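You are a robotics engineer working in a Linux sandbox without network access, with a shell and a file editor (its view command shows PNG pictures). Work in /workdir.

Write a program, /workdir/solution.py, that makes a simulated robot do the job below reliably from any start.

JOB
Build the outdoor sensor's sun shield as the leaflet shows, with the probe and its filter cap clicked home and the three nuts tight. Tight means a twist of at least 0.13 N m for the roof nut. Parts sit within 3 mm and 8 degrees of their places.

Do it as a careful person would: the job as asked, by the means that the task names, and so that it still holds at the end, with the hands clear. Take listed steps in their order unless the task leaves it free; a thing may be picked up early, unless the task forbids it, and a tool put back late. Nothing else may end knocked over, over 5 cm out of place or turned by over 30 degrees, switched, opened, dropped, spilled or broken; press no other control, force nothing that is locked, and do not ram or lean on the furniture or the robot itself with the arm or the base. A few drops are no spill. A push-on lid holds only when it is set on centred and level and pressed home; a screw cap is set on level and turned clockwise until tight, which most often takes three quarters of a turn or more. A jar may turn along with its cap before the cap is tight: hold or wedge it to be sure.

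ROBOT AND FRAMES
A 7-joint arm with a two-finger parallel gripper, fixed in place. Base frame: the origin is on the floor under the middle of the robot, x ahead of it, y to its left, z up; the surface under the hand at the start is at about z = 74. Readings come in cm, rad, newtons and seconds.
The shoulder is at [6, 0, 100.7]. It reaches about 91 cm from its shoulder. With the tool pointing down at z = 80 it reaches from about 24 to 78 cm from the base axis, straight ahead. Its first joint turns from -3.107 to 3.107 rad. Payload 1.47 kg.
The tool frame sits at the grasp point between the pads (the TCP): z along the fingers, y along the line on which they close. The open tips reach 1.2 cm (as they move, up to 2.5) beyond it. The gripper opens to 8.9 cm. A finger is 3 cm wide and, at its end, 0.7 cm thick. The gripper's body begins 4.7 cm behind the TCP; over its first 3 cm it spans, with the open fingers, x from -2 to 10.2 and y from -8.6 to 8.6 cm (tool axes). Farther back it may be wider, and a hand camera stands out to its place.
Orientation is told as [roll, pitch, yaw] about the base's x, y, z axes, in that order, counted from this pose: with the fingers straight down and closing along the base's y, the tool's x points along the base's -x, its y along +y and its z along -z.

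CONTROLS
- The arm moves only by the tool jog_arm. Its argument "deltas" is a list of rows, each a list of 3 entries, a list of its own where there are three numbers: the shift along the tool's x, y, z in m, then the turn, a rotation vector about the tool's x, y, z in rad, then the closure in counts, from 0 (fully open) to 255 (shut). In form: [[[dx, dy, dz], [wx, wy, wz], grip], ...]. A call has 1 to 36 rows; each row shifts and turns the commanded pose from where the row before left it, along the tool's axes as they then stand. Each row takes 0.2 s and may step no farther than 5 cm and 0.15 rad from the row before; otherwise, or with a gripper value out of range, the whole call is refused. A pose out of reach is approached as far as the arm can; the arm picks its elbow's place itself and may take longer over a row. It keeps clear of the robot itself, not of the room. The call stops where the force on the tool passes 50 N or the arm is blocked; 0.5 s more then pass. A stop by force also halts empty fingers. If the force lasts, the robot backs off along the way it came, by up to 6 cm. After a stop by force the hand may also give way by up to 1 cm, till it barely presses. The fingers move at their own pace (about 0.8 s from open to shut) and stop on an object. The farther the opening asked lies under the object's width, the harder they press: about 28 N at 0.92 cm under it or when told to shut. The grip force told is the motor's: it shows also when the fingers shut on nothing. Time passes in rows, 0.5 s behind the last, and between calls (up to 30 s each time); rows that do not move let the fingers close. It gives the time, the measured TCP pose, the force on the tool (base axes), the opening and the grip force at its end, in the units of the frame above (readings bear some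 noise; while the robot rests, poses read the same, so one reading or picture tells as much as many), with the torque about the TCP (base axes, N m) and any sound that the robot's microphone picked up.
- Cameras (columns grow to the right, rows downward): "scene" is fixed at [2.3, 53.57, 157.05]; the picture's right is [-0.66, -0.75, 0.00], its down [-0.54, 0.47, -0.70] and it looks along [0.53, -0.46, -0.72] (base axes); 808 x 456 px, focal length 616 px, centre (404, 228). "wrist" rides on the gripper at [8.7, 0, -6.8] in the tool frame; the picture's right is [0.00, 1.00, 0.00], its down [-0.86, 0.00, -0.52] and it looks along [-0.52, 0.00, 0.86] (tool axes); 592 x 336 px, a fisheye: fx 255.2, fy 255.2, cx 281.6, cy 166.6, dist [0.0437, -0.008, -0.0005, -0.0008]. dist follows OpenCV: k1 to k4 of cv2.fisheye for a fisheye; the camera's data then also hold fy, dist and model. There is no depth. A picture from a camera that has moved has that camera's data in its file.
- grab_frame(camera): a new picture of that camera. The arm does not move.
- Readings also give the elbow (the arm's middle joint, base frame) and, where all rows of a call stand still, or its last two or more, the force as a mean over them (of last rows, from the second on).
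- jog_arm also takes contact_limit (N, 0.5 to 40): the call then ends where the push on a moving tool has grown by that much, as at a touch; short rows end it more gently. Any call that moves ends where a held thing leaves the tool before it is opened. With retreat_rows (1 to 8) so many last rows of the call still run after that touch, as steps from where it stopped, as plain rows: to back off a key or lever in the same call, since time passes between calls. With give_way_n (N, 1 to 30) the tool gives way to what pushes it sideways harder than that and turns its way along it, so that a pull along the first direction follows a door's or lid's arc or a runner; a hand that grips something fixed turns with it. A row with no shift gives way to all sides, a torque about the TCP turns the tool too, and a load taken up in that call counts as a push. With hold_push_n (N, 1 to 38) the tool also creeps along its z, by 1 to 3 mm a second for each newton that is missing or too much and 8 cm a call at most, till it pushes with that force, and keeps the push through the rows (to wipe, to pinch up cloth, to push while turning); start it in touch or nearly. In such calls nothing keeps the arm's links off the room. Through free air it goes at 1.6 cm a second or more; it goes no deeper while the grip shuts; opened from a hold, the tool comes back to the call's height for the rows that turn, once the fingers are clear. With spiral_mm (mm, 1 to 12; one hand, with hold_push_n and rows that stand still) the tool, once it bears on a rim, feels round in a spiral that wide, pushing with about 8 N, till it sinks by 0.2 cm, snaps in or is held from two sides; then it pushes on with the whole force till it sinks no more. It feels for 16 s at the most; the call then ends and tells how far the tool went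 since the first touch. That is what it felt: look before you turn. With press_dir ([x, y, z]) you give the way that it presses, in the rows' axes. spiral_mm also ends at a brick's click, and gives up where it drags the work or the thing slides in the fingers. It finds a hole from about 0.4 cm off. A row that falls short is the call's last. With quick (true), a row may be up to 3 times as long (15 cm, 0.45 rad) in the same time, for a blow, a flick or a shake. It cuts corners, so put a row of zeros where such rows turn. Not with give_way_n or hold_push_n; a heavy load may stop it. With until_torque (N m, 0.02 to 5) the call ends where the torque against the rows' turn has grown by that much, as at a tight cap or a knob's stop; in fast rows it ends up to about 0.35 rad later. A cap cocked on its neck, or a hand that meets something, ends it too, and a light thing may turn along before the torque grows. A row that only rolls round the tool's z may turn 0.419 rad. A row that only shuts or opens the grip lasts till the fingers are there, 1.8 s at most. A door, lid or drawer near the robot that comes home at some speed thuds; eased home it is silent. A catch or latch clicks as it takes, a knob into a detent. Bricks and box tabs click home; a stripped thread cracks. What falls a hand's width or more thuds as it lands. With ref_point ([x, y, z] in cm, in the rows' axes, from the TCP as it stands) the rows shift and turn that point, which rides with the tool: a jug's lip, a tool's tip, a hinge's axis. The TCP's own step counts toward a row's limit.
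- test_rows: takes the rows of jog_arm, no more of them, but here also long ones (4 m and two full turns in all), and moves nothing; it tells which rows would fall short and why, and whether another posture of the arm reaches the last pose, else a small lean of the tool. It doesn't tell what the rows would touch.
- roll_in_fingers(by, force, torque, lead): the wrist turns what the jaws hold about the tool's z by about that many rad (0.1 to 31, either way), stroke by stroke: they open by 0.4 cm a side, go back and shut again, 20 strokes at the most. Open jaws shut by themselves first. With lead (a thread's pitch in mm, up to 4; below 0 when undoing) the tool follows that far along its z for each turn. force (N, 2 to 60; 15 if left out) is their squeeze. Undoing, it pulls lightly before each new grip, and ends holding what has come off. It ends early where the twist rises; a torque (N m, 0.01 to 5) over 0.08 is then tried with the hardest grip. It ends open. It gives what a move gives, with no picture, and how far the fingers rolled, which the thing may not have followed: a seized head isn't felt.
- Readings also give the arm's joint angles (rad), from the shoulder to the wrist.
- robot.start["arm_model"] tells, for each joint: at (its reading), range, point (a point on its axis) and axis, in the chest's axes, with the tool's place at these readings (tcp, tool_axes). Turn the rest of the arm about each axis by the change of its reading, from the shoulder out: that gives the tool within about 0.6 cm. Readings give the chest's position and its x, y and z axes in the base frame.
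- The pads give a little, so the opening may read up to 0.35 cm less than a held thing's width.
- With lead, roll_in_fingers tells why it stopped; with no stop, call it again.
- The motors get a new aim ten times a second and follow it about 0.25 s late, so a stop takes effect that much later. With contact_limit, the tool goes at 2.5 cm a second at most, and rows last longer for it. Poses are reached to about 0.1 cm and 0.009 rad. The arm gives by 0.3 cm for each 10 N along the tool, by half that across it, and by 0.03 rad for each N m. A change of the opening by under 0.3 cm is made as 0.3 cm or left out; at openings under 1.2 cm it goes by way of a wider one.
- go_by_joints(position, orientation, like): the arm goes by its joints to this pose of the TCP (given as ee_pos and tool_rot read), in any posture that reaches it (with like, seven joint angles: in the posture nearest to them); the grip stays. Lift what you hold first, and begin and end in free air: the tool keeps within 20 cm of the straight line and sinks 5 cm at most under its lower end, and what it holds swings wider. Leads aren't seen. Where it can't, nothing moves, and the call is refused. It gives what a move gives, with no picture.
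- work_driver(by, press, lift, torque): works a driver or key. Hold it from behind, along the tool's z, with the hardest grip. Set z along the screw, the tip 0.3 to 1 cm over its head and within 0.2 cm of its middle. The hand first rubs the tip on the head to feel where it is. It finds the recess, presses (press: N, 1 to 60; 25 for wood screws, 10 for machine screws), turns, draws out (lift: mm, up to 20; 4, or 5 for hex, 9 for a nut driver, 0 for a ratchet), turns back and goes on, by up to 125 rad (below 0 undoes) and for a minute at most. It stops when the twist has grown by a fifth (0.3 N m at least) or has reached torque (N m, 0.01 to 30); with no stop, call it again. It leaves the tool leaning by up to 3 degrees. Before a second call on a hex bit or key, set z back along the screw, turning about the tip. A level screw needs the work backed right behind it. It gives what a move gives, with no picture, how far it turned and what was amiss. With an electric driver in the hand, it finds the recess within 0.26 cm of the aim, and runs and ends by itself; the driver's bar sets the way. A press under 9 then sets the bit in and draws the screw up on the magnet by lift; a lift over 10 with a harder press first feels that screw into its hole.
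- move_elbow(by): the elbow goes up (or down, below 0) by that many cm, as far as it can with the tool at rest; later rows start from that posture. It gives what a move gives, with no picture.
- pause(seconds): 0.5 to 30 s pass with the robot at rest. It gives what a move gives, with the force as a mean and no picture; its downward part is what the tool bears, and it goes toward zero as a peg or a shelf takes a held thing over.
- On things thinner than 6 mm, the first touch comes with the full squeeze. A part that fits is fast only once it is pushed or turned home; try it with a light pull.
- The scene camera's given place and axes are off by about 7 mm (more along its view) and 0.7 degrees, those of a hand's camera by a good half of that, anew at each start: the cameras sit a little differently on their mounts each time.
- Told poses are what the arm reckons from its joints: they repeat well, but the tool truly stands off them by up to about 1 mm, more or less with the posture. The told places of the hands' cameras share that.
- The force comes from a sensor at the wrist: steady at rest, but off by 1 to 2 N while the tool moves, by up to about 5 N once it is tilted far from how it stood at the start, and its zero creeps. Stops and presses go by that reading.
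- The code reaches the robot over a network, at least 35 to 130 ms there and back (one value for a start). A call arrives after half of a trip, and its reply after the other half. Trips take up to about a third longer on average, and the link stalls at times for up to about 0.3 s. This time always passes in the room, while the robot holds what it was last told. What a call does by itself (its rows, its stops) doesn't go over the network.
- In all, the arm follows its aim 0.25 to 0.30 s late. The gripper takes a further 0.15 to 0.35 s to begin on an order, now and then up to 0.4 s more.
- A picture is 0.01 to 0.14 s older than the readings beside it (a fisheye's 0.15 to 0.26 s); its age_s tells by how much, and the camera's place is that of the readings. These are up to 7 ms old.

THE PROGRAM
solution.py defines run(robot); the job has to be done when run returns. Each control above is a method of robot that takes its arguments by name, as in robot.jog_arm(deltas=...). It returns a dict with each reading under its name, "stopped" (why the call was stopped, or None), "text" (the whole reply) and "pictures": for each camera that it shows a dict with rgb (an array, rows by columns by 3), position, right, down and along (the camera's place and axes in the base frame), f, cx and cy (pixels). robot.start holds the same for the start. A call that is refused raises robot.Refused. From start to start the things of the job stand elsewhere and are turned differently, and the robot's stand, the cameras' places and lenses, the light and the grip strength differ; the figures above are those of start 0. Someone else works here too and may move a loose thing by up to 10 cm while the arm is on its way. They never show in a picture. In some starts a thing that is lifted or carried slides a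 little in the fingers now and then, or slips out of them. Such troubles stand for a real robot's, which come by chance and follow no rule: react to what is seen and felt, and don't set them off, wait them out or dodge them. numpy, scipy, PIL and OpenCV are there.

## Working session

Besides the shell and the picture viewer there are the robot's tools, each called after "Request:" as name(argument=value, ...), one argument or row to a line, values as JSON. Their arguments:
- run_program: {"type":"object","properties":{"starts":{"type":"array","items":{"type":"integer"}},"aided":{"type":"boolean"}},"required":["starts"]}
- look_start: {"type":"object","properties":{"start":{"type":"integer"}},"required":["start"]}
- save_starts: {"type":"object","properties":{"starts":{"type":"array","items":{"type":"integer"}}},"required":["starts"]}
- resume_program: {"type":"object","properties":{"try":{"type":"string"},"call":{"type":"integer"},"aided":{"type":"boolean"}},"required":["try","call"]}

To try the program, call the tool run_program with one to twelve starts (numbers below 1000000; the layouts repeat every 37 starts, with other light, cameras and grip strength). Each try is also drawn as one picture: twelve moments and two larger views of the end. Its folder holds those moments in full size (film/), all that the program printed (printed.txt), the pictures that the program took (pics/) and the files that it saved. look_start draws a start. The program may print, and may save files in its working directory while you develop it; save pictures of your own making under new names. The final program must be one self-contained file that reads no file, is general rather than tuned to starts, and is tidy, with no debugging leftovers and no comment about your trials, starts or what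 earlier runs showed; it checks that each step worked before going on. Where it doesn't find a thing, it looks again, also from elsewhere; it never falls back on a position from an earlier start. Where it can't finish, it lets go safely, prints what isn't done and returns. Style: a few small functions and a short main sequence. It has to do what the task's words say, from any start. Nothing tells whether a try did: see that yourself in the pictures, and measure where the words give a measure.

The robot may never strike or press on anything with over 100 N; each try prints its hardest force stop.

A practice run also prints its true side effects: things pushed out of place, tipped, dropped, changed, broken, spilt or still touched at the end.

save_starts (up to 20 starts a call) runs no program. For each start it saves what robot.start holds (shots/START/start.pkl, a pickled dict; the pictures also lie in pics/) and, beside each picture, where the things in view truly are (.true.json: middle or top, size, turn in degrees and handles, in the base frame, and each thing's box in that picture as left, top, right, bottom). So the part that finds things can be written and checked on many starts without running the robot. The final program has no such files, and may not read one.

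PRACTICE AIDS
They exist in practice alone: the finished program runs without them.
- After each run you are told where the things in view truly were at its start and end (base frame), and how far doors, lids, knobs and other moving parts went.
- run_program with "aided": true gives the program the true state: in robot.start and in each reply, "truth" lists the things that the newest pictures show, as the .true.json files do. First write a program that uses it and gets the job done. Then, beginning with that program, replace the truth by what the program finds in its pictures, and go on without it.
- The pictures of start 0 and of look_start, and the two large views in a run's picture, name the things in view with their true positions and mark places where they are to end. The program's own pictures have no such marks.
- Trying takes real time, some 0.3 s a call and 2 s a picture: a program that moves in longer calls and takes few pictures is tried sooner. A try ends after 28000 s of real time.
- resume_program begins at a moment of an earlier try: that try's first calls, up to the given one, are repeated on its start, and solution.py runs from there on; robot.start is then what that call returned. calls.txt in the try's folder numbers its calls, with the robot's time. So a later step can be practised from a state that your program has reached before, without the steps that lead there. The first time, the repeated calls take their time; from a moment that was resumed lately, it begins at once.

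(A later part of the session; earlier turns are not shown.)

Request:
run_program(
  starts=[15,27,16,17,28,29,13,8],
  aided=true,
)

```text
start 15: the program ran to its end; ended at 49 s after 30 calls; force stops 0; side effects: none; picture: runs/010_start15/film.png
truly, at the start (base frame, cm): shield foot middle [57.0, -10.0, 82.9], turned -90.0 degrees; louvre ring middle [54.0, 10.0, 76.2], turned -76.0 degrees; louvre ring middle [54.0, 23.7, 76.2], turned -122.0 degrees; louvre ring middle [67.5, 10.0, 76.2], turned -49.0 degrees; louvre ring middle [54.0, -30.0, 76.2], turned -99.0 degrees; louvre ring middle [54.0, -43.7, 76.2], turned -63.0 degrees; louvre ring middle [75.7, 28.2, 76.2], turned 73.0 degrees; shut louvre middle [67.5, -43.7, 76.2], turned -70.0 degrees; roof sleeve middle [46.4, -11.1, 74.9], turned 155.0 degrees; roof sleeve middle [55.5, 0.0, 75.9], turned -90.0 degrees; roof sleeve middle [60.5, 0.0, 75.9], turned -90.0 degrees; shield roof middle [67.5, -30.0, 76.2], turned -107.0 degrees; sensor probe middle [67.0, -20.0, 78.3], turned -90.0 degrees; filter cap middle [76.0, -14.2, 75.8], turned -82.0 degrees; roof nut middle [44.6, -13.8, 75.0], turned 179.0 degrees; roof nut middle [46.1, -6.6, 75.1], turned 91.0 degrees
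truly, at the end (base frame, cm): shield foot middle [57.0, -10.0, 82.9], turned -90.0 degrees; louvre ring middle [54.0, 10.0, 76.2], turned -76.0 degrees; louvre ring middle [54.0, 23.7, 76.2], turned -122.0 degrees; louvre ring middle [67.5, 10.0, 76.2], turned -49.0 degrees; louvre ring middle [54.0, -30.0, 76.2], turned -99.0 degrees; louvre ring middle [54.0, -43.7, 76.2], turned -63.0 degrees; louvre ring middle [75.7, 28.2, 76.2], turned 73.0 degrees; shut louvre middle [67.5, -43.7, 76.2], turned -70.0 degrees; roof sleeve middle [46.4, -11.1, 74.9], turned 155.0 degrees; roof sleeve middle [55.5, 0.0, 75.9], turned -90.0 degrees; roof sleeve middle [60.5, 0.0, 75.9], turned -90.0 degrees; shield roof middle [67.5, -30.0, 76.2], turned -107.0 degrees; sensor probe middle [67.0, -20.0, 78.3], turned -90.0 degrees; filter cap middle [76.0, -14.2, 75.8], turned -82.0 degrees; roof nut middle [44.6, -13.8, 75.0], turned 179.0 degrees; roof nut middle [46.1, -6.6, 75.1], turned 91.0 degrees

start 27: the program ran to its end; ended at 59 s after 39 calls; force stops 0; side effects: none; picture: runs/010_start27/film.png
truly, at the start (base frame, cm): shield foot middle [62.0, -15.0, 82.9], turned -90.0 degrees; louvre ring middle [59.0, 5.0, 76.2], turned -76.0 degrees; louvre ring middle [59.0, 18.7, 76.2], turned -122.0 degrees; louvre ring middle [72.5, 5.0, 76.2], turned -49.0 degrees; louvre ring middle [59.0, -35.0, 76.2], turned -99.0 degrees; louvre ring middle [59.0, -48.7, 76.2], turned -63.0 degrees; louvre ring middle [81.9, 21.3, 76.2], turned -57.0 degrees; shut louvre middle [72.5, -48.7, 76.2], turned -70.0 degrees; roof sleeve middle [55.5, -5.0, 75.9], turned -90.0 degrees; roof sleeve middle [60.5, -5.0, 75.9], turned -90.0 degrees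; roof sleeve middle [65.5, -5.0, 75.9], turned -90.0 degrees; shield roof middle [72.5, -35.0, 76.2], turned -107.0 degrees; sensor probe middle [72.0, -25.0, 78.3], turned -90.0 degrees; filter cap middle [74.8, -12.4, 75.8], turned 173.0 degrees; roof nut middle [47.0, -20.6, 75.1], turned 17.0 degrees; roof nut middle [51.1, -11.1, 75.1], turned -180.0 degrees
truly, at the end (base frame, cm): shield foot middle [62.0, -15.0, 82.9], turned -90.0 degrees; louvre ring middle [59.0, 5.0, 76.2], turned -76.0 degrees; louvre ring middle [59.0, 18.7, 76.2], turned -122.0 degrees; louvre ring middle [72.5, 5.0, 76.2], turned -49.0 degrees; louvre ring middle [59.0, -35.0, 76.2], turned -99.0 degrees; louvre ring middle [59.0, -48.7, 76.2], turned -63.0 degrees; louvre ring middle [81.9, 21.3, 76.2], turned -57.0 degrees; shut louvre middle [72.5, -48.7, 76.2], turned -70.0 degrees; roof sleeve middle [55.5, -5.0, 75.9], turned -90.0 degrees; roof sleeve middle [60.5, -5.0, 75.9], turned -90.0 degrees; roof sleeve middle [65.5, -5.0, 75.9], turned -90.0 degrees; shield roof middle [72.5, -35.0, 76.2], turned -107.0 degrees; sensor probe middle [72.0, -25.0, 78.3], turned -90.0 degrees; filter cap middle [74.8, -12.4, 75.8], turned 173.0 degrees; roof nut middle [47.0, -20.6, 75.1], turned 17.0 degrees; roof nut middle [51.1, -11.1, 75.1], turned -180.0 degrees

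start 16: the program ran to its end; ended at 48 s after 32 calls; force stops 0; side effects: none; picture: runs/010_start16/film.png
truly, at the start (base frame, cm): shield foot middle [39.5, -47.7, 82.9], turned -135.0 degrees; louvre ring middle [51.5, -31.4, 76.2], turned -121.0 degrees; louvre ring middle [61.2, -21.7, 76.2], turned -167.0 degrees; louvre ring middle [61.1, -41.0, 76.2], turned -94.0 degrees; louvre ring middle [23.3, -59.7, 76.2], turned -144.0 degrees; louvre ring middle [13.6, -69.4, 76.2], turned -108.0 degrees; louvre ring middle [70.8, -31.3, 76.2], turned 177.0 degrees; shut louvre middle [23.1, -78.9, 76.2], turned -115.0 degrees; roof sleeve middle [32.3, -37.2, 74.6], turned 38.0 degrees; roof sleeve middle [45.5, -39.5, 75.9], turned -135.0 degrees; roof sleeve middle [49.1, -43.1, 75.9], turned -135.0 degrees; shield roof middle [32.8, -69.2, 76.2], turned -152.0 degrees; sensor probe middle [39.5, -61.8, 78.3], turned -135.0 degrees; filter cap middle [41.0, -75.3, 75.8], turned 10.0 degrees; roof nut middle [29.5, -45.1, 76.1], turned -165.0 degrees; roof nut middle [31.4, -53.7, 76.1], turned -135.0 degrees
truly, at the end (base frame, cm): shield foot middle [39.5, -47.7, 82.9], turned -135.0 degrees; louvre ring middle [51.5, -31.4, 76.2], turned -121.0 degrees; louvre ring middle [61.2, -21.7, 76.2], turned -167.0 degrees; louvre ring middle [61.1, -41.0, 76.2], turned -94.0 degrees; louvre ring middle [23.3, -59.7, 76.2], turned -144.0 degrees; louvre ring middle [13.6, -69.4, 76.2], turned -108.0 degrees; louvre ring middle [70.8, -31.3, 76.2], turned 177.0 degrees; shut louvre middle [23.1, -78.9, 76.2], turned -115.0 degrees; roof sleeve middle [32.3, -37.2, 74.6], turned 38.0 degrees; roof sleeve middle [45.5, -39.5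, 75.9], turned -135.0 degrees; roof sleeve middle [49.1, -43.1, 75.9], turned -135.0 degrees; shield roof middle [32.8, -69.2, 76.2], turned -152.0 degrees; sensor probe middle [39.5, -61.8, 78.3], turned -135.0 degrees; filter cap middle [41.0, -75.3, 75.8], turned 10.0 degrees; roof nut middle [29.5, -45.1, 76.1], turned -165.0 degrees; roof nut middle [31.4, -53.7, 76.1], turned -135.0 degrees

start 17: the program ran to its end; ended at 51 s after 32 calls; force stops 0; side effects: none; picture: runs/010_start17/film.png
truly, at the start (base frame, cm): shield foot middle [57.0, -15.0, 82.9], turned -90.0 degrees; louvre ring middle [54.0, 5.0, 76.2], turned -76.0 degrees; louvre ring middle [54.0, 18.7, 76.2], turned -122.0 degrees; louvre ring middle [67.5, 5.0, 76.2], turned -49.0 degrees; louvre ring middle [54.0, -35.0, 76.2], turned -99.0 degrees; louvre ring middle [54.0, -48.7, 76.2], turned -63.0 degrees; louvre ring middle [67.5, 18.7, 76.2], turned -138.0 degrees; shut louvre middle [74.9, -50.6, 76.2], turned 97.0 degrees; roof sleeve middle [46.1, -6.1, 74.6], turned 88.0 degrees; roof sleeve middle [55.5, -5.0, 75.9], turned -90.0 degrees; roof sleeve middle [46.0, -18.6, 74.9], turned -46.0 degrees; shield roof middle [67.5, -35.0, 76.2], turned -107.0 degrees; sensor probe middle [67.0, -25.0, 78.3], turned -90.0 degrees; filter cap middle [71.9, -17.6, 75.8], turned -112.0 degrees; roof nut middle [46.2, -11.6, 75.1], turned -4.0 degrees; roof nut middle [55.5, -25.0, 76.1], turned -90.0 degrees
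truly, at the end (base frame, cm): shield foot middle [57.0, -15.0, 82.9], turned -90.0 degrees; louvre ring middle [54.0, 5.0, 76.2], turned -76.0 degrees; louvre ring middle [54.0, 18.7, 76.2], turned -122.0 degrees; louvre ring middle [67.5, 5.0, 76.2], turned -49.0 degrees; louvre ring middle [54.0, -35.0, 76.2], turned -99.0 degrees; louvre ring middle [54.0, -48.7, 76.2], turned -63.0 degrees; louvre ring middle [67.5, 18.7, 76.2], turned -138.0 degrees; shut louvre middle [74.9, -50.6, 76.2], turned 97.0 degrees; roof sleeve middle [46.1, -6.1, 74.6], turned 88.0 degrees; roof sleeve middle [55.5, -5.0, 75.9], turned -90.0 degrees; roof sleeve middle [46.0, -18.6, 74.9], turned -46.0 degrees; shield roof middle [67.5, -35.0, 76.2], turned -107.0 degrees; sensor probe middle [67.0, -25.0, 78.3], turned -90.0 degrees; filter cap middle [71.9, -17.6, 75.8], turned -112.0 degrees; roof nut middle [46.2, -11.6, 75.1], turned -4.0 degrees; roof nut middle [55.5, -25.0, 76.1], turned -90.0 degrees

start 28: the program ran to its end; ended at 46 s after 31 calls; force stops 0; side effects: none; picture: runs/010_start28/film.png
truly, at the start (base frame, cm): shield foot middle [61.4, -6.2, 82.9], turned -91.0 degrees; louvre ring middle [58.7, 13.8, 76.2], turned -77.0 degrees; louvre ring middle [58.9, 27.5, 76.2], turned -123.0 degrees; louvre ring middle [72.2, 13.6, 76.2], turned -50.0 degrees; louvre ring middle [58.1, -26.2, 76.2], turned -100.0 degrees; louvre ring middle [58.0, -39.9, 76.2], turned -64.0 degrees; louvre ring middle [72.3, 27.3, 76.2], turned -139.0 degrees; shut louvre middle [79.1, -42.6, 76.2], turned 179.0 degrees; roof sleeve middle [55.0, 3.9, 75.9], turned -91.0 degrees; roof sleeve middle [60.0, 3.8, 75.9], turned -91.0 degrees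; roof sleeve middle [65.0, 3.7, 75.9], turned -91.0 degrees; shield roof middle [71.6, -26.4, 76.2], turned -108.0 degrees; sensor probe middle [71.3, -16.3, 78.3], turned -91.0 degrees; filter cap middle [76.1, -3.0, 75.8], turned 155.0 degrees; roof nut middle [54.8, -16.1, 76.1], turned -91.0 degrees; roof nut middle [49.6, 4.3, 75.0], turned 70.0 degrees
truly, at the end (base frame, cm): shield foot middle [61.4, -6.2, 82.9], turned -91.0 degrees; louvre ring middle [58.7, 13.8, 76.2], turned -77.0 degrees; louvre ring middle [58.9, 27.5, 76.2], turned -123.0 degrees; louvre ring middle [72.2, 13.6, 76.2], turned -50.0 degrees; louvre ring middle [58.1, -26.2, 76.2], turned -100.0 degrees; louvre ring middle [58.0, -39.9, 76.2], turned -64.0 degrees; louvre ring middle [72.3, 27.3, 76.2], turned -139.0 degrees; shut louvre middle [79.1, -42.6, 76.2], turned 179.0 degrees; roof sleeve middle [55.0, 3.9, 75.9], turned -91.0 degrees; roof sleeve middle [60.0, 3.8, 75.9], turned -91.0 degrees; roof sleeve middle [65.0, 3.7, 75.9], turned -91.0 degrees; shield roof middle [71.6, -26.4, 76.2], turned -108.0 degrees; sensor probe middle [71.3, -16.3, 78.3], turned -91.0 degrees; filter cap middle [76.1, -3.0, 75.8], turned 155.0 degrees; roof nut middle [54.8, -16.1, 76.1], turned -91.0 degrees; roof nut middle [49.6, 4.3, 75.0], turned 70.0 degrees

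start 29: the program ran to its end; ended at 58 s after 33 calls; force stops 0; side effects: none; picture: runs/010_start29/film.png
truly, at the start (base frame, cm): shield foot middle [62.0, -5.0, 82.9], turned -90.0 degrees; louvre ring middle [59.0, 15.0, 76.2], turned -76.0 degrees; louvre ring middle [59.0, 28.7, 76.2], turned -122.0 degrees; louvre ring middle [72.5, 15.0, 76.2], turned -49.0 degrees; louvre ring middle [59.0, -25.0, 76.2], turned -99.0 degrees; louvre ring middle [59.0, -38.7, 76.2], turned -63.0 degrees; louvre ring middle [79.9, 33.4, 76.0], turned 90.0 degrees; shut louvre middle [72.5, -38.7, 76.2], turned -70.0 degrees; roof sleeve middle [51.2, -7.3, 74.9], turned 149.0 degrees; roof sleeve middle [50.3, -11.9, 74.9], turned 22.0 degrees; roof sleeve middle [65.5, 5.0, 75.9], turned -90.0 degrees; shield roof middle [72.5, -25.0, 76.2], turned -107.0 degrees; sensor probe middle [72.0, -15.0, 78.3], turned -90.0 degrees; filter cap middle [72.7, 0.3, 75.8], turned 130.0 degrees; roof nut middle [55.5, -15.0, 76.1], turned -90.0 degrees; roof nut middle [60.5, -15.0, 76.1], turned -90.0 degrees
truly, at the end (base frame, cm): shield foot middle [62.0, -5.0, 82.9], turned -90.0 degrees; louvre ring middle [59.0, 15.0, 76.2], turned -76.0 degrees; louvre ring middle [59.0, 28.7, 76.2], turned -122.0 degrees; louvre ring middle [72.5, 15.0, 76.2], turned -49.0 degrees; louvre ring middle [59.0, -25.0, 76.2], turned -99.0 degrees; louvre ring middle [59.0, -38.7, 76.2], turned -63.0 degrees; louvre ring middle [79.9, 33.4, 76.0], turned 90.0 degrees; shut louvre middle [72.5, -38.7, 76.2], turned -70.0 degrees; roof sleeve middle [50.3, -11.9, 74.9], turned 22.0 degrees; roof sleeve middle [65.5, 5.0, 75.9], turned -90.0 degrees; shield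 roof middle [72.5, -25.0, 76.2], turned -107.0 degrees; sensor probe middle [72.0, -15.0, 78.3], turned -90.0 degrees; filter cap middle [72.7, 0.3, 75.8], turned 130.0 degrees; roof nut middle [55.5, -15.0, 76.1], turned -90.0 degrees; roof nut middle [60.5, -15.0, 76.1], turned -90.0 degrees; roof nut middle [65.5, -15.0, 76.1], turned -90.0 degrees

start 13: the program ran to its end; ended at 55 s after 36 calls; force stops 0; side effects: none; picture: runs/010_start13/film.png
truly, at the start (base frame, cm): shield foot middle [57.0, -10.0, 82.9], turned -90.0 degrees; louvre ring middle [54.0, 10.0, 76.2], turned -76.0 degrees; louvre ring middle [54.0, 23.7, 76.2], turned -122.0 degrees; louvre ring middle [67.5, 10.0, 76.2], turned -49.0 degrees; louvre ring middle [54.0, -30.0, 76.2], turned -99.0 degrees; louvre ring middle [54.0, -43.7, 76.2], turned -63.0 degrees; louvre ring middle [67.5, 23.7, 76.2], turned -138.0 degrees; shut louvre middle [76.6, -44.6, 76.2], turned 88.0 degrees; roof sleeve middle [45.2, -8.7, 74.6], turned -95.0 degrees; roof sleeve middle [55.5, 0.0, 75.9], turned -90.0 degrees; roof sleeve middle [46.3, -2.6, 74.9], turned 158.0 degrees; shield roof middle [67.5, -30.0, 76.2], turned -107.0 degrees; sensor probe middle [67.0, -20.0, 78.3], turned -90.0 degrees; filter cap middle [76.6, -9.4, 75.8], turned 78.0 degrees; roof nut middle [50.5, -20.0, 76.1], turned -90.0 degrees; roof nut middle [55.5, -20.0, 76.1], turned -90.0 degrees
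truly, at the end (base frame, cm): shield foot middle [57.0, -10.0, 82.9], turned -90.0 degrees; louvre ring middle [54.0, 10.0, 76.2], turned -76.0 degrees; louvre ring middle [54.0, 23.7, 76.2], turned -122.0 degrees; louvre ring middle [67.5, 10.0, 76.2], turned -49.0 degrees; louvre ring middle [54.0, -30.0, 76.2], turned -99.0 degrees; louvre ring middle [54.0, -43.7, 76.2], turned -63.0 degrees; louvre ring middle [67.5, 23.7, 76.2], turned -138.0 degrees; shut louvre middle [76.6, -44.6, 76.2], turned 88.0 degrees; roof sleeve middle [45.2, -8.7, 74.6], turned -95.0 degrees; roof sleeve middle [55.5, 0.0, 75.9], turned -90.0 degrees; roof sleeve middle [46.3, -2.6, 74.9], turned 158.0 degrees; shield roof middle [67.5, -30.0, 76.2], turned -107.0 degrees; sensor probe middle [67.0, -20.0, 78.3], turned -90.0 degrees; filter cap middle [76.6, -9.4, 75.8], turned 78.0 degrees; roof nut middle [50.5, -20.0, 76.1], turned -90.0 degrees; roof nut middle [55.5, -20.0, 76.1], turned -90.0 degrees

start 8: the program ran to its end; ended at 40 s after 25 calls; force stops 0; side effects: none; picture: runs/010_start8/film.png
truly, at the start (base frame, cm): shield foot middle [56.8, -11.3, 82.9], turned -90.0 degrees; louvre ring middle [53.7, 8.7, 76.2], turned -76.0 degrees; louvre ring middle [53.6, 22.4, 76.2], turned -122.0 degrees; louvre ring middle [67.2, 8.7, 76.2], turned -49.0 degrees; louvre ring middle [53.9, -31.3, 76.2], turned -99.0 degrees; louvre ring middle [54.0, -45.0, 76.2], turned -63.0 degrees; louvre ring middle [67.1, 22.4, 76.2], turned -138.0 degrees; shut louvre middle [67.5, -44.9, 76.2], turned -70.0 degrees; roof sleeve middle [46.0, -1.5, 74.9], turned 123.0 degrees; roof sleeve middle [55.2, -1.3, 75.9], turned -90.0 degrees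; roof sleeve middle [76.8, 15.9, 75.9], turned 158.0 degrees; shield roof middle [67.4, -31.2, 76.2], turned -107.0 degrees; sensor probe middle [66.8, -21.3, 78.3], turned -90.0 degrees; filter cap middle [71.1, -17.6, 75.8], turned -13.0 degrees; roof nut middle [50.3, -21.3, 76.1], turned -90.0 degrees; roof nut middle [55.3, -21.3, 76.1], turned -90.0 degrees
truly, at the end (base frame, cm): shield foot middle [56.8, -11.3, 82.9], turned -90.0 degrees; louvre ring middle [53.7, 8.7, 76.2], turned -76.0 degrees; louvre ring middle [53.6, 22.4, 76.2], turned -122.0 degrees; louvre ring middle [67.2, 8.7, 76.2], turned -49.0 degrees; louvre ring middle [53.9, -31.3, 76.2], turned -99.0 degrees; louvre ring middle [54.0, -45.0, 76.2], turned -63.0 degrees; louvre ring middle [67.1, 22.4, 76.2], turned -138.0 degrees; shut louvre middle [67.5, -44.9, 76.2], turned -70.0 degrees; roof sleeve middle [46.0, -1.5, 74.9], turned 123.0 degrees; roof sleeve middle [55.2, -1.3, 75.9], turned -90.0 degrees; roof sleeve middle [76.8, 15.9, 75.9], turned 158.0 degrees; shield roof middle [67.4, -31.2, 76.2], turned -107.0 degrees; sensor probe middle [66.8, -21.3, 78.3], turned -90.0 degrees; filter cap middle [71.1, -17.6, 75.8], turned -13.0 degrees; roof nut middle [50.3, -21.3, 76.1], turned -90.0 degrees; roof nut middle [55.3, -21.3, 76.1], turned -90.0 degrees
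```

```bash
cd /workdir; ls; ls src dev runs; wc -l src/*.py
```

```text
dev
pics
runs
shots
solution.py
src
start0
t2.py
tr.py
v
dev:
__pycache__
base.py
col.py
geo1.py
geo2.py
geo3.py
geo4.py
h.py
kin.py
mont.py
rec.py
sol.py
t1.py
t2.py
t3.py
t4.py
t5.py
t_kin.py
vis.py
zoom.py

runs:
003_start9
004_start0
005_start1
006_start10
007_start10
007_start2
007_start4
008_start10
008_start2
008_start4
009_start10
009_start18
009_start31
010_start13
010_start15
010_start16
010_start17
010_start27
010_start28
010_start29
010_start8

src:
a_geom.py
b_vision.py
c_find.py
d_arm.py
e_bench.py
  165 src/a_geom.py
  128 src/b_vision.py
  187 src/c_find.py
  100 src/d_arm.py
  108 src/e_bench.py
  688 total
```

```bash
cd /workdir; cat src/a_geom.py src/b_vision.py
```

```text
"""Builds the outdoor sensor's sun shield as its leaflet shows.

Lengths are in cm and angles in rad; a pose is a 4 x 4 matrix in the base frame. A part's own
frame sits at the middle of its lower end, with z toward the end that is up in the finished shield.
"""
import itertools

import cv2
import numpy as np
from scipy.ndimage import gaussian_filter1d
from scipy.spatial.transform import Rotation

inv, norm, DEG = np.linalg.inv, np.linalg.norm, np.pi / 180
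TABLE, BOARD = 74.0, 75.0
THIRDS = np.arange(3) * 120 * DEG
ROD_CIRCLE, ROD_TOP = 3.2, 15.8


class Retry(Exception):
    """A part slipped, was moved or did not go on: it has to be looked for again."""


class GiveUp(Exception):
    """The job cannot go on."""


# ---------------------------------------------------------------- poses and shapes

def pose(place=(0, 0, 0), turn=(0, 0, 0)):
    result = np.eye(4)
    result[:3, :3], result[:3, 3] = cv2.Rodrigues(np.array(turn, float))[0], place
    return result


def spin(angle):
    return pose(turn=(0, 0, angle))


def raised(frame, by):
    return pose((0, 0, by)) @ frame


def carry(frame, points):
    return np.asarray(points, float) @ frame[:3, :3].T + frame[:3, 3]


def turn_of(frame):
    return Rotation.from_matrix(frame[:3, :3]).as_rotvec()


def unit(vectors):
    return vectors / (norm(vectors, axis=-1, keepdims=True) + 1e-12)


def toward(angle):
    return np.stack([np.cos(angle), np.sin(angle), 0 * angle], -1)


def bearing(vector):
    return np.arctan2(vector[1], vector[0])


def wrap(angle, period=2 * np.pi):
    return (angle + period / 2) % period - period / 2


class Piece:
    """A solid of revolution, given by its outline of (radius, height) pairs from below."""

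    def __init__(self, outline, bore=0.0, at=(0, 0, 0)):
        self.radii, self.heights = np.array(outline, float).T
        self.bore, self.at = bore, np.array(at, float)
        self.middle = self.at + (0, 0, (self.heights[0] + self.heights[-1]) / 2)
        self.size = np.hypot(self.radii.max(), np.ptp(self.heights) / 2)

    def gap(self, points):
        """About how far the points lie outside the solid; below zero inside it."""
        x, y, z = np.moveaxis(points - self.at, -1, 0)
        radius = np.hypot(x, y)
        wall = np.maximum(radius - np.interp(z, self.heights, self.radii), self.bore - radius if self.bore else -9)
        return np.maximum(wall, np.maximum(self.heights[0] - z, z - self.heights[-1]))

    def edges(self, eye):
        """Points and tangents of the circles and of the sides as seen from the eye."""
        circles = list(zip(self.radii, self.heights))
        if self.bore:
            circles.append((self.bore, self.heights[-1 if eye[2] > self.middle[2] else 0]))
        points, tangents = [], []
        for radius, height in circles:
            angles = np.linspace(0, 2 * np.pi, 16 + int(12 * radius), endpoint=False)
            points.append(radius * toward(angles) + (0, 0, height))
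            tangents.append(toward(angles + np.pi / 2))
        away = eye - self.at
        for k in np.flatnonzero((np.diff(self.radii) == 0) & (self.radii[1:] < norm(away[:2]))):
            heights = np.arange(self.heights[k] + 0.15, self.heights[k + 1] - 0.1, 0.15)
            for side in (-1, 1):
                angle = bearing(away) + side * np.arccos(self.radii[k] / norm(away[:2]))
                points.append(self.radii[k] * toward(angle) + np.outer(heights, (0, 0, 1)))
                tangents.append(np.tile((0, 0, 1), (len(heights), 1)))
        return np.vstack(points) + self.at, np.vstack(tangents)

    def skin(self):
        heights = np.arange(self.heights[0], self.heights[-1], 0.6)
        circles = [*zip(self.radii, self.heights), *zip(np.interp(heights, self.heights, self.radii), heights)]
        return self.at + np.vstack([radius * toward(np.linspace(0, 2 * np.pi, 6 + int(7 * radius), endpoint=False))
                                    + (0, 0, height) for radius, height in circles])


def three(outline):
    return [Piece(outline, at=ROD_CIRCLE * toward(angle)) for angle in THIRDS]


LOUVRE = [(5.4, 0.24), (4.0, 1.6), (2.43, 1.6), (2.43, 2.4)]
SHAPES = {
    'foot': [Piece([(5.7, 0), (5.7, 1.2), (4.59, 1.2), (4.59, 1.78), (0.93, 1.78), (0.93, 3.0)]),
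             *three([(0.235, 1.8), (0.235, ROD_TOP - 0.08), (0.165, ROD_TOP)])],
    'ring': [Piece(LOUVRE, 2.11), *three([(0.3, 1.6)])],
    'shut louvre': [Piece(LOUVRE), *three([(0.3, 1.6)])],
    'roof': [Piece([(6.0, 0.2), (5.0, 1.2), (0.78, 1.2), (0.78, 2.32)]), *three([(0.3, 1.2)])],
    'probe': [Piece([(0.4, 0), (0.4, 1.0), (0.69, 1.0), (0.69, 5.0), (0.45, 5.0), (0.45, 6.1), (0.35, 6.2)])],
    'cap': [Piece([(0.8, 0), (0.8, 2.1), (0.7, 2.2)])],
    'sleeve': [Piece([(0.6, 0), (0.6, 1.8)], 0.37)],
    'nut': [Piece([(0.62, 0), (0.62, 1.1), (0.99, 1.1), (0.99, 2.19)], 0.27)],
    'holder': [Piece([(0.89, 0), (0.89, 1.2)])],
    'peg': [Piece([(0.25, 0), (0.25, 0.8)])],
}
SKINS = {kind: np.vstack([piece.skin() for piece in pieces]) for kind, pieces in SHAPES.items()}
DISCS = ('foot', 'ring', 'shut louvre', 'roof')


class Thing:
    def __init__(self, kind, frame):
        self.kind, self.pose, self.pieces = kind, frame, SHAPES[kind]

    @property
    def middle(self):
        return carry(self.pose, self.pieces[0].middle)

    @property
    def axis(self):
        return self.pose[:3, 2]

    @property
    def lying(self):
        return abs(self.axis[2]) < 0.7

    def skin(self):
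        return carry(self.pose, SKINS[self.kind])


def tip_reach(opening):
    """How far the fingertips stand beyond the TCP."""
    return np.sqrt(30.25 - (opening / 2 - 0.9) ** 2) - 3.0


def hand_boxes(opening):
    """Lower and upper corners, in the tool frame, of boxes around the fingers, the body and the camera."""
    tip, inner = tip_reach(opening), opening / 2
    finger = [[(-1.5, inner, tip - 1.6), (1.5, inner + 0.75, tip)],
              [(-1.5, inner, tip - 3.8), (1.5, inner + 1.25, tip - 1.6)],
              [(-1.9, inner, -4.7), (1.9, inner + 3.2, tip - 3.8)]]
    mirrored = [[(low[0], -high[1], low[2]), (high[0], -low[1], high[2])] for low, high in finger]
    body = [[(-2.2, -5.2, -7.7), (2.2, 5.2, -4.67)], [(-3.8, -5.0, -20), (3.8, 5.0, -7.7)],
            [(2.2, -2.3, -9.3), (10.2, 2.3, -4.7)]]
    return np.array(finger + mirrored + body)


# ---------------------------------------------------------------- pictures and fitting

def sample(image, pixels):
    flat = np.float32(pixels).reshape(-1, pixels.shape[-2], 2)
    values = cv2.remap(image, flat, None, cv2.INTER_LINEAR, borderMode=cv2.BORDER_REPLICATE)
    return values.reshape(pixels.shape[:-1] + image.shape[2:])


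class View:
    """A picture with its camera. mount corrects the camera's told pose and is shared by all wrist views."""

    def __init__(self, picture, mount=None, tool=None, opening=0.0):
        self.rgb, self.tool, self.opening = np.float32(picture['rgb']), tool, opening
        self.mount = np.zeros(6) if mount is None else mount
        left, _, right = np.linalg.svd(np.column_stack([picture[name] for name in ('right', 'down', 'along')]))
        self.told = pose(picture['position'])
        self.told[:3, :3] = left @ right
        self.focal = np.array([picture['f'], picture.get('fy', picture['f'])])
        self.centre = np.array([picture['cx'], picture['cy']])
        self.bend = np.r_[picture['dist'][::-1], 1] if picture.get('model') == 'fisheye' else None

    @property
    def pose(self):
        return self.told @ pose(self.mount[:3], self.mount[3:])

    @property
    def eye(self):
        return self.pose[:3, 3]

    def project(self, points):
        local = carry(inv(self.pose), points)
        angle = np.arctan2(norm(local[..., :2], axis=-1), local[..., 2])
        radius = np.tan(np.minimum(angle, 1.5)) if self.bend is None else angle * np.polyval(self.bend, angle ** 2)
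        return unit(local[..., :2]) * radius[..., None] * self.focal + self.centre

    def sees(self, points, blockers=(), owner=None):
        """Which points lie in the picture, hidden neither by the fingers nor by the blockers."""
        pixels, eye = self.project(points), self.eye
        seen = np.all((pixels > 4) & (pixels < np.array(self.rgb.shape[1::-1]) - 5), -1)
        if self.tool is not None:
            seen &= norm(pixels - self.centre, axis=-1) < 275
            start = carry(inv(self.tool), eye)
            rays = carry(inv(self.tool), points) - start + 1e-9
            for low, high in hand_boxes(self.opening)[:-2]:
                pad = 0.0 if owner and norm(owner.middle - self.tool[:3, 3]) < 5 else 0.25
                ends = np.stack([(low - (0.25, pad, 0.25) - start) / rays, (high + (0.25, pad, 0.25) - start) / rays])
                seen &= ends.min(0).max(-1) > np.minimum(ends.max(0).min(-1), 0.99)
        for thing in blockers:
            local = carry(inv(thing.pose), points[seen])
            rays = unit(carry(inv(thing.pose), eye) - local)
            free = np.ones(len(local), bool)
            for piece in thing.pieces:
                nearest = np.sum((piece.middle - local) * rays, -1)
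                near = norm(local + nearest[:, None] * rays - piece.middle, axis=-1) < piece.size + 0.2
                if piece.heights[-1] > piece.heights[0] and near.any():
                    steps = np.maximum(nearest[near, None] + np.linspace(-1, 1, 48) * piece.size, 0.1)
                    gaps = piece.gap(local[near, None] + steps[..., None] * rays[near, None])
                    free[near] &= gaps.min(1) > (-0.02 if thing is owner else 0.15)
            seen[seen] = free
        return seen

    def outline(self, thing, blockers=None, pieces=None):
        """The thing's visible edge points, their pixels, the edges' normals in the picture and in space."""
        eye = carry(inv(thing.pose), self.eye)
        points, tangents = map(np.vstack, zip(*[piece.edges(eye) for piece in pieces or thing.pieces]))
        points, tangents = carry(thing.pose, points), tangents @ thing.pose[:3, :3].T
        seen = self.sees(points, [] if blockers is None else {thing, *blockers}, thing)
        points, tangents = points[seen], tangents[seen]
        pixels = self.project(points)
        slopes = (self.project(points[:, None] + 0.01 * np.eye(3)) - pixels[:, None]) / 0.01
        normals = unit(np.einsum('ni,nij->nj', tangents, slopes))[:, ::-1] * (1, -1)
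        return points, pixels, normals, np.einsum('nij,nj->ni', slopes, normals)

    def find_edges(self, pixels, normals, reach):
        """Offset along each normal of the best edge within reach (pixels), and how clear it is (0 to 1)."""
        if not len(pixels):
            return np.zeros(0), np.zeros(0)
        steps = np.arange(-reach - 2, reach + 2.1, 0.5)
        lines = pixels[:, None] + steps[:, None] * normals[:, None]
        along = (normals[:, ::-1] * (0.7, -0.7))[:, None]
        profiles = sum(sample(self.rgb, lines + side * along) for side in (-1, 0, 1)) / 3
        slope = norm(gaussian_filter1d(profiles, 1.0, axis=1, order=1, mode='nearest'), axis=-1)[:, 3:-3] * 2
        before, peak, after = slope[:, :-2], slope[:, 1:-1], slope[:, 2:]
        offsets = steps[4:-4] + 0.25 * (before - after) / np.minimum(before - 2 * peak + after, -1e-3)
        clear = ((peak >= before) & (peak > after)) * peak ** 2 / (peak ** 2 + 15 ** 2)
        best = np.arange(len(pixels)), np.argmax(clear * np.exp(-0.3 * (steps[4:-4] / reach) ** 2), 1)
        return np.clip(offsets[best], -reach - 1, reach + 1), clear[best]


def agreement(views, thing, blockers=None, pieces=None):
    """The share of the thing's visible edges that the pictures show where they are expected."""
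    found = [view.find_edges(*view.outline(thing, blockers, pieces)[1:3], 1.0)[1] for view in views]
    return np.concatenate(found).sum() / (sum(map(len, found)) + 5)


def fit(views, groups, blockers=(), reaches=(5, 4, 3, 2, 1.5, 1.5), mount_play=None):
    """Moves each group of things as one body until its edges lie on those in the pictures.

    groups holds (things, play): how far they may shift along and turn about the base's axes, as six
    spreads or a covariance. With mount_play the wrist camera's mount is corrected too.
    """
    plays = [play for _, play in groups] + [np.full(6, 1e-6) if mount_play is None else mount_play]
    stiffness, total = np.zeros((6 * len(plays),) * 2), np.zeros(6 * len(plays))
    for k, play in enumerate(map(np.array, plays)):
        stiffness[6 * k:6 * k + 6, 6 * k:6 * k + 6] = inv(play if play.ndim == 2 else np.diag(play ** 2))
    for reach in reaches:
        rows, offsets, weights = [np.zeros((0, len(total)))], [np.zeros(0)], [np.zeros(0)]
        for view, (k, (things, _)) in itertools.product(views, enumerate(groups)):
            for thing in things:
                points, pixels, normals, pulls = view.outline(thing, [*things, *blockers])
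                offset, clear = view.find_edges(pixels, normals, reach)
                row, axes = np.zeros((len(points), len(total))), view.pose[:3, :3]
                row[:, 6 * k:6 * k + 6] = np.hstack([pulls, np.cross(points - things[0].middle, pulls)])
                row[:, -6:] = -np.hstack([pulls @ axes, np.cross(points - view.eye, pulls) @ axes])
                rows.append(row), offsets.append(offset), weights.append(clear)
        rows, offsets, weights = np.vstack(rows), np.concatenate(offsets), np.concatenate(weights)
        step = np.zeros(len(total))
        for _ in range(5):
            weighted = rows.T * (weights / (1 + ((offsets - rows @ step) / (0.3 * reach)) ** 2))
            step = np.linalg.solve(weighted @ rows + stiffness, weighted @ offsets - stiffness @ total)
        total += step
        for (things, _), change in zip(groups, step.reshape(-1, 6)):
            motion = pose(things[0].middle + change[:3], change[3:]) @ pose(-things[0].middle)
            for thing in things:
                thing.pose = motion @ thing.pose
        views[0].mount += step[-6:] * (mount_play is not None)
```

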